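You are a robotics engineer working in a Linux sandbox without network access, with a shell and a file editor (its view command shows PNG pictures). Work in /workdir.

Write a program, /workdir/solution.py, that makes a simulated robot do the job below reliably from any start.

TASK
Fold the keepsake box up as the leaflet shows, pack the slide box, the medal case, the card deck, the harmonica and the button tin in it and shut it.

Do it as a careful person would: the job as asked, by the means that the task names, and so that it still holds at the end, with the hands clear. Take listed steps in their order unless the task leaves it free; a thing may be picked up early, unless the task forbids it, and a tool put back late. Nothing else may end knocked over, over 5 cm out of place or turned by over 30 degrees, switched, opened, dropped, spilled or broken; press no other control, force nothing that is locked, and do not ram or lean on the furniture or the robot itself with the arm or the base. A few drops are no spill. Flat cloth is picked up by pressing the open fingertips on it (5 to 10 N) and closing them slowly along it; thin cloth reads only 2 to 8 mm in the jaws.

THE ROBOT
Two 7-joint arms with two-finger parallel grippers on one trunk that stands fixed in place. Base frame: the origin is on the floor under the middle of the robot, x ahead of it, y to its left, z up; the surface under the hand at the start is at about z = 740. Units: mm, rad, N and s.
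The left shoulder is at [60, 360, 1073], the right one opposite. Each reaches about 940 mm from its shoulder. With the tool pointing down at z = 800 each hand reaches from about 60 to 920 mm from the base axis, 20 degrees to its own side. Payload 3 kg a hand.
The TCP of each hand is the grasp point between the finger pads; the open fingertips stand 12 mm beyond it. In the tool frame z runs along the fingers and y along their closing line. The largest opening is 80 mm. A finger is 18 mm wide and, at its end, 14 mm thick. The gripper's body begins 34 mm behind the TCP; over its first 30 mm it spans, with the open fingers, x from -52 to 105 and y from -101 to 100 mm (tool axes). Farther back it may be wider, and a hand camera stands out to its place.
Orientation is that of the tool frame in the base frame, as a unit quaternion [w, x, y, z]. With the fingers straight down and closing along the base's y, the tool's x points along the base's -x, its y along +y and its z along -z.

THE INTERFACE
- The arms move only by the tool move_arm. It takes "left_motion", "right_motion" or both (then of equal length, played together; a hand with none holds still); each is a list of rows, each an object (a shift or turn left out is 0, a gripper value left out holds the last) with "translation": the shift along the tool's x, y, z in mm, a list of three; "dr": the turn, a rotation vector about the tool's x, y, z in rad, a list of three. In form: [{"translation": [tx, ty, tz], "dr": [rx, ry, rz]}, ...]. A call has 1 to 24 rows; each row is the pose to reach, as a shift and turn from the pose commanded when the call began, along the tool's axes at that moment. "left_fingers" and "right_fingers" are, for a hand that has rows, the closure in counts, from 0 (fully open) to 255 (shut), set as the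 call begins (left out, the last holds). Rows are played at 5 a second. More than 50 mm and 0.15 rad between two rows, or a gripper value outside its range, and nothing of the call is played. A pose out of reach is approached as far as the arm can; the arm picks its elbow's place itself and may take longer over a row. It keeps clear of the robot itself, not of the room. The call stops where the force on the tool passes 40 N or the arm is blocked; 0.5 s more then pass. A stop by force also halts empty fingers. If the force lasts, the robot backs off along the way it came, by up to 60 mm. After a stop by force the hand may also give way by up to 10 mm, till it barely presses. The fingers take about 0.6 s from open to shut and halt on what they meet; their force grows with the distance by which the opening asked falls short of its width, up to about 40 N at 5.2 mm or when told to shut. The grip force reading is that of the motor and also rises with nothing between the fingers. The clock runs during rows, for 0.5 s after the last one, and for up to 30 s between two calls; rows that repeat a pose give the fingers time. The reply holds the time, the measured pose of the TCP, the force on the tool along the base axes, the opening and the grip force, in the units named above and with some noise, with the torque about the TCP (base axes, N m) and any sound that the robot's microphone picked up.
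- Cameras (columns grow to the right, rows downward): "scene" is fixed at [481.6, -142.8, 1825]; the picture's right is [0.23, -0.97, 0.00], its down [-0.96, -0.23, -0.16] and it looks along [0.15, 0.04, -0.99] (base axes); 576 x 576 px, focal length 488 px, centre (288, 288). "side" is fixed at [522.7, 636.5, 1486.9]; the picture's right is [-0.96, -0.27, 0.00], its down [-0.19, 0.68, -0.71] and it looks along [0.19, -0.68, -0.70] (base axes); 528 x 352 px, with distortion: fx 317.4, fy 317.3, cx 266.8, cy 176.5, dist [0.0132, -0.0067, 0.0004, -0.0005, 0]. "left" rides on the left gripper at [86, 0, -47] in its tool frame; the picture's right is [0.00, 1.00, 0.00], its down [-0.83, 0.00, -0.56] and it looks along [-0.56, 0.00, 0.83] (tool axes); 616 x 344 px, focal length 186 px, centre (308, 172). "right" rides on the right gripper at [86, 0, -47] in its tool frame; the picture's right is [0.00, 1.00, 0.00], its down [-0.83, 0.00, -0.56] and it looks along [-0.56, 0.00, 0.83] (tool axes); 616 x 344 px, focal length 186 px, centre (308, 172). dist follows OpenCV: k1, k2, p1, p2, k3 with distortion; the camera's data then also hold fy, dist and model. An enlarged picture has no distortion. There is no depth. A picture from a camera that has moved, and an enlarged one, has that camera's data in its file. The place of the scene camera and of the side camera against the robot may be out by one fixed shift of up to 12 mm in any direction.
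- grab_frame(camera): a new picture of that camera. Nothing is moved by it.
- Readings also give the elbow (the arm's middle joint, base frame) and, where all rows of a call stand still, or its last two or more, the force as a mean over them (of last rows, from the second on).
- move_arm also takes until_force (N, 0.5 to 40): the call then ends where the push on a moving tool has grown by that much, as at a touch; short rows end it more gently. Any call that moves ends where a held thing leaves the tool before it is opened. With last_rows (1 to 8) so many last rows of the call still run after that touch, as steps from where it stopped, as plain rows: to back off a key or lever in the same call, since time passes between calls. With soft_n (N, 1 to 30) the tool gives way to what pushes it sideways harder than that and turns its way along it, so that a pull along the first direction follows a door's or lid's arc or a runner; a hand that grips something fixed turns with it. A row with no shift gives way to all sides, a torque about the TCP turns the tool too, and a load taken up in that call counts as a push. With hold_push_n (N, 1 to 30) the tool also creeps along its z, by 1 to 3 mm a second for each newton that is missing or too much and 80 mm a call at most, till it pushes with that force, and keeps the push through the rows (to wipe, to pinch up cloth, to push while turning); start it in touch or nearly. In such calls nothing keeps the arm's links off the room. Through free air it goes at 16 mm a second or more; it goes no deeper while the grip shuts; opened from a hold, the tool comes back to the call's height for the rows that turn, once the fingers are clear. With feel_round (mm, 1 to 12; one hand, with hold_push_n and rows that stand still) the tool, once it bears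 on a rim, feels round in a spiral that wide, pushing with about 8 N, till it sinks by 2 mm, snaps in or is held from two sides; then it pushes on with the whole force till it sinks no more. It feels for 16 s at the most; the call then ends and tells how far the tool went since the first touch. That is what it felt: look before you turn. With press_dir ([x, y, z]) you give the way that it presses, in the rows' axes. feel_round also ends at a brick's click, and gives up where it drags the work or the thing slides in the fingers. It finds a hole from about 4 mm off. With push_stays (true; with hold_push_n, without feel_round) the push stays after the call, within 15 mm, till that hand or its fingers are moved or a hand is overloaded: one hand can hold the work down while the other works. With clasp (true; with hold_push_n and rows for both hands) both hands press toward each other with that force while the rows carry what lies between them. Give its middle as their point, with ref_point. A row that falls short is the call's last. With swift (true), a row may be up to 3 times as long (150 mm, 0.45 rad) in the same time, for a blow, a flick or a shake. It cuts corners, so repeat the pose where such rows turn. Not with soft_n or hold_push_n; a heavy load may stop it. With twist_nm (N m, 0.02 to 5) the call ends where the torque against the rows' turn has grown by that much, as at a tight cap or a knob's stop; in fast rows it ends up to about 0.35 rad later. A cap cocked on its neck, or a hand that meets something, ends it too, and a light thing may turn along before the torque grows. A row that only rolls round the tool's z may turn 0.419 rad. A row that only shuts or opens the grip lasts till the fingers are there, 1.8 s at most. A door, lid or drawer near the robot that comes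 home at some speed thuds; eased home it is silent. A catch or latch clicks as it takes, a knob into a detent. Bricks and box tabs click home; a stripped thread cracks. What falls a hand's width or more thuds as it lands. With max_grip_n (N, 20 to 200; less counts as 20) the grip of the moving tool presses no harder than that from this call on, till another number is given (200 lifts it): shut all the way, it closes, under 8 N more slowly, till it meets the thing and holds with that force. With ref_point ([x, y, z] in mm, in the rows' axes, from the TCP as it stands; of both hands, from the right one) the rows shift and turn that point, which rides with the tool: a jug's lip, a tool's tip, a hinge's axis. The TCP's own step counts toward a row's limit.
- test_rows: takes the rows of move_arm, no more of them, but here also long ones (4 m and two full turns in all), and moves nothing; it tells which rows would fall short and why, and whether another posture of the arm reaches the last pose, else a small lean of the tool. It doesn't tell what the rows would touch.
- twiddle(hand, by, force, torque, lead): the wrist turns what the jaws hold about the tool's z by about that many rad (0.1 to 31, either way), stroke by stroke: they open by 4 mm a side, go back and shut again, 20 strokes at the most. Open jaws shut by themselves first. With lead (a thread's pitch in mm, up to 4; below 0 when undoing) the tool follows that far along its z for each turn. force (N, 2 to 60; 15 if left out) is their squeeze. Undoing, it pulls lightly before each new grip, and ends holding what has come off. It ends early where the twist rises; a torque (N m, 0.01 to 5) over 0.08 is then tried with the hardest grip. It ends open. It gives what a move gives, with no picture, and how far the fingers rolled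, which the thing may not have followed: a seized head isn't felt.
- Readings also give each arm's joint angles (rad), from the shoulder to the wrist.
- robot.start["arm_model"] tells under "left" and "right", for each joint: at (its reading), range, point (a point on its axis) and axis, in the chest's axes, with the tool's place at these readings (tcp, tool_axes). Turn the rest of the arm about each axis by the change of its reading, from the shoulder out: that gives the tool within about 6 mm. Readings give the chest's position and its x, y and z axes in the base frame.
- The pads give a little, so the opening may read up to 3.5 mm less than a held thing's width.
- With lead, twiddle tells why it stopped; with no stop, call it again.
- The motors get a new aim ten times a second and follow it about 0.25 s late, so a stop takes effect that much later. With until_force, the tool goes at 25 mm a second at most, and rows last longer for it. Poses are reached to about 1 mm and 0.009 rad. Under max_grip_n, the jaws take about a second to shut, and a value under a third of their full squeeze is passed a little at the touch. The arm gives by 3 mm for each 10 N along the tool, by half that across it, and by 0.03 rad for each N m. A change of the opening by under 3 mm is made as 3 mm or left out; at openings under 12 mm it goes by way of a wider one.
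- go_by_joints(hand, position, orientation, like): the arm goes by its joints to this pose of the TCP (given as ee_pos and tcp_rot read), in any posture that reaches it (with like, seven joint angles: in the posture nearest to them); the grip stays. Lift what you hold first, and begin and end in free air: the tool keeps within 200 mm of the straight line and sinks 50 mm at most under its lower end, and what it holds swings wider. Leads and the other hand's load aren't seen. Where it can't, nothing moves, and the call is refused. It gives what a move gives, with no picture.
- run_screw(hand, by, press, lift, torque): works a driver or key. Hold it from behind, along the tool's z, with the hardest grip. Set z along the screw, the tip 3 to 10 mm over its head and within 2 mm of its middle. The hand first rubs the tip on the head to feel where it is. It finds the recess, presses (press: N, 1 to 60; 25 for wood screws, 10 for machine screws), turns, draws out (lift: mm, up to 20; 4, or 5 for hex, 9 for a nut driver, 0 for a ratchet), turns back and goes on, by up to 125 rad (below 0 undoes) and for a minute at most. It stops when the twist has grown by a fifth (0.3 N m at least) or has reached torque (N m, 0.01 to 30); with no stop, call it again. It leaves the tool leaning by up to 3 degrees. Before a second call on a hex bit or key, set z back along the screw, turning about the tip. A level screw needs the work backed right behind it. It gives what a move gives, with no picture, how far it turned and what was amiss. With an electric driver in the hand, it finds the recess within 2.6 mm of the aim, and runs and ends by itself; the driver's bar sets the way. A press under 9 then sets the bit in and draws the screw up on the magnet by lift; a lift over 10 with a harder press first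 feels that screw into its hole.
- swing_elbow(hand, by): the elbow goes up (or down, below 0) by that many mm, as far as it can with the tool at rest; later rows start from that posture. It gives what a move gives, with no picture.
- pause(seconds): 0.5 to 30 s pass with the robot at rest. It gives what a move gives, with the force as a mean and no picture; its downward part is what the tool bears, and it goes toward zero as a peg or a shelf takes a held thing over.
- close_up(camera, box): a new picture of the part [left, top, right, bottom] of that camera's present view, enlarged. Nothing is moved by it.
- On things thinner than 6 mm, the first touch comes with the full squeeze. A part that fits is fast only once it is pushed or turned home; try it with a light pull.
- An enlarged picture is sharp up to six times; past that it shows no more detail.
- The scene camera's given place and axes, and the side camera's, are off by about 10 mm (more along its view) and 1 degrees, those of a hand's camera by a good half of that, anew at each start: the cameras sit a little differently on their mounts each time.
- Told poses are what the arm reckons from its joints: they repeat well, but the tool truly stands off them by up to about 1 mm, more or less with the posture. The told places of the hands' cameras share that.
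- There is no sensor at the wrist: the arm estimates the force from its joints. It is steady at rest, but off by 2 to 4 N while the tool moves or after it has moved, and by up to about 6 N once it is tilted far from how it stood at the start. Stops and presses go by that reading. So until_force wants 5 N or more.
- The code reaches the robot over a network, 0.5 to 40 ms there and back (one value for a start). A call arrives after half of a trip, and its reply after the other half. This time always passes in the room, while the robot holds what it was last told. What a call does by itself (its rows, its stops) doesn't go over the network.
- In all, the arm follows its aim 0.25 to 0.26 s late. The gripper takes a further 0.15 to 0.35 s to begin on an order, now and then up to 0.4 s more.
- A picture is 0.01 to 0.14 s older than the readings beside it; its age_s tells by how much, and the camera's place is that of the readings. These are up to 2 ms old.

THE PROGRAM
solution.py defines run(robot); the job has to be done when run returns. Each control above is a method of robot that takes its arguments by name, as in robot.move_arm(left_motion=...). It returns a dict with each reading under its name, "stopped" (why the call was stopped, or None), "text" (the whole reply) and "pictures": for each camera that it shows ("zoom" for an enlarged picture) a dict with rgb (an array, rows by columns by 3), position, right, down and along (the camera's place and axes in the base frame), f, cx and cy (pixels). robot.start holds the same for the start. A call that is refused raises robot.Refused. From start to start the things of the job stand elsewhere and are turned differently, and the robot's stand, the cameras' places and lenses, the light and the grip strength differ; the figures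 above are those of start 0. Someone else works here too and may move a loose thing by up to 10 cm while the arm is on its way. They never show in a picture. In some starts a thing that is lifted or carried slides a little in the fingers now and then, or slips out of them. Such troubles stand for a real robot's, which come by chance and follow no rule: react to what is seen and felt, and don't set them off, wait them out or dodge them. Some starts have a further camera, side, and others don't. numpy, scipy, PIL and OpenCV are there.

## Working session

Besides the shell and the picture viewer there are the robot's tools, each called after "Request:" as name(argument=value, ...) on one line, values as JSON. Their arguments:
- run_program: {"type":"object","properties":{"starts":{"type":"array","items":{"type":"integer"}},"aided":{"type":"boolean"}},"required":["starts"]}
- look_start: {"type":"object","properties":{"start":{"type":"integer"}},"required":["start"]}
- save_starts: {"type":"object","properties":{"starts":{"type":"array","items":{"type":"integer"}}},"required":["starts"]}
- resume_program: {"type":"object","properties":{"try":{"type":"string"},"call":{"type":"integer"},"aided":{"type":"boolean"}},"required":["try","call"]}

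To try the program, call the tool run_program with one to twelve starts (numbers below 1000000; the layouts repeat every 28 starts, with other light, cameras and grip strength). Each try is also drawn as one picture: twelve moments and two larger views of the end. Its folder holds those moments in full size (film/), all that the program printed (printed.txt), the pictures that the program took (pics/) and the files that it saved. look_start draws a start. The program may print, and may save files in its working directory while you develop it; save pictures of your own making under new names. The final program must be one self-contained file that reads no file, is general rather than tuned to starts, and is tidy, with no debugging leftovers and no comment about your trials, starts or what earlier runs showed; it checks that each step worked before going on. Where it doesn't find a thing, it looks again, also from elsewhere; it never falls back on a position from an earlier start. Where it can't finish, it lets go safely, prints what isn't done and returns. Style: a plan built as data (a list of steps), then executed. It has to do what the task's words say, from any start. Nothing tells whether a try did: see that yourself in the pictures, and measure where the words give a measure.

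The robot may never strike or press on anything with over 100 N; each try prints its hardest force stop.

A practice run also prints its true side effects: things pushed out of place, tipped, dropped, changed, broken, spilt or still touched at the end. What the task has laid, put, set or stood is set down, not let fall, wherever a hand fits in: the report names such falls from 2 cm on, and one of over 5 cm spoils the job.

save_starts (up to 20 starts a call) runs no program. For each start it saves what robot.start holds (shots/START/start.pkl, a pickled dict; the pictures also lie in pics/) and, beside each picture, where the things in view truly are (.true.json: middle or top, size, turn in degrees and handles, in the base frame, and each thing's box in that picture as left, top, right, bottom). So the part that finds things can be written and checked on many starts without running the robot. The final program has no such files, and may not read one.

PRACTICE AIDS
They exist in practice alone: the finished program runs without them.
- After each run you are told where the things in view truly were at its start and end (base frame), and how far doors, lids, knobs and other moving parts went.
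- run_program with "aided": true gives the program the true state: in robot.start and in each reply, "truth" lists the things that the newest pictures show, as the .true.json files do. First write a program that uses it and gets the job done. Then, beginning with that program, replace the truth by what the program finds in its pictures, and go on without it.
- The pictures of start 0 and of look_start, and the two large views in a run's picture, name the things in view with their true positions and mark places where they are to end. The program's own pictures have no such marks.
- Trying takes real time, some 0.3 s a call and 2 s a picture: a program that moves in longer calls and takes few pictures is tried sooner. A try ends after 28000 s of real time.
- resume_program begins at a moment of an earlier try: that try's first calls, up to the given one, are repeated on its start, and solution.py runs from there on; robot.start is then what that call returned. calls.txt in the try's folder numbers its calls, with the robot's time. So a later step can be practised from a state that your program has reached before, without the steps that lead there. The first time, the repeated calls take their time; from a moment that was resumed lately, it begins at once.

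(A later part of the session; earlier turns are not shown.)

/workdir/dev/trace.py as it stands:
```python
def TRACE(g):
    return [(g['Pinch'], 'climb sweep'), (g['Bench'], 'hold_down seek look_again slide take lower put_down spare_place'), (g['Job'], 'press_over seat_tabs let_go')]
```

```bash
cd /workdir && python3 dev/mk.py && wc -l solution.py src/*.py
```

```text
  2033 solution.py
   259 src/a_base.py
   128 src/b_model.py
   237 src/c_vision.py
   118 src/d_things.py
   164 src/e_pinch.py
   418 src/f_job.py
   461 src/g_fold.py
  3818 total
```

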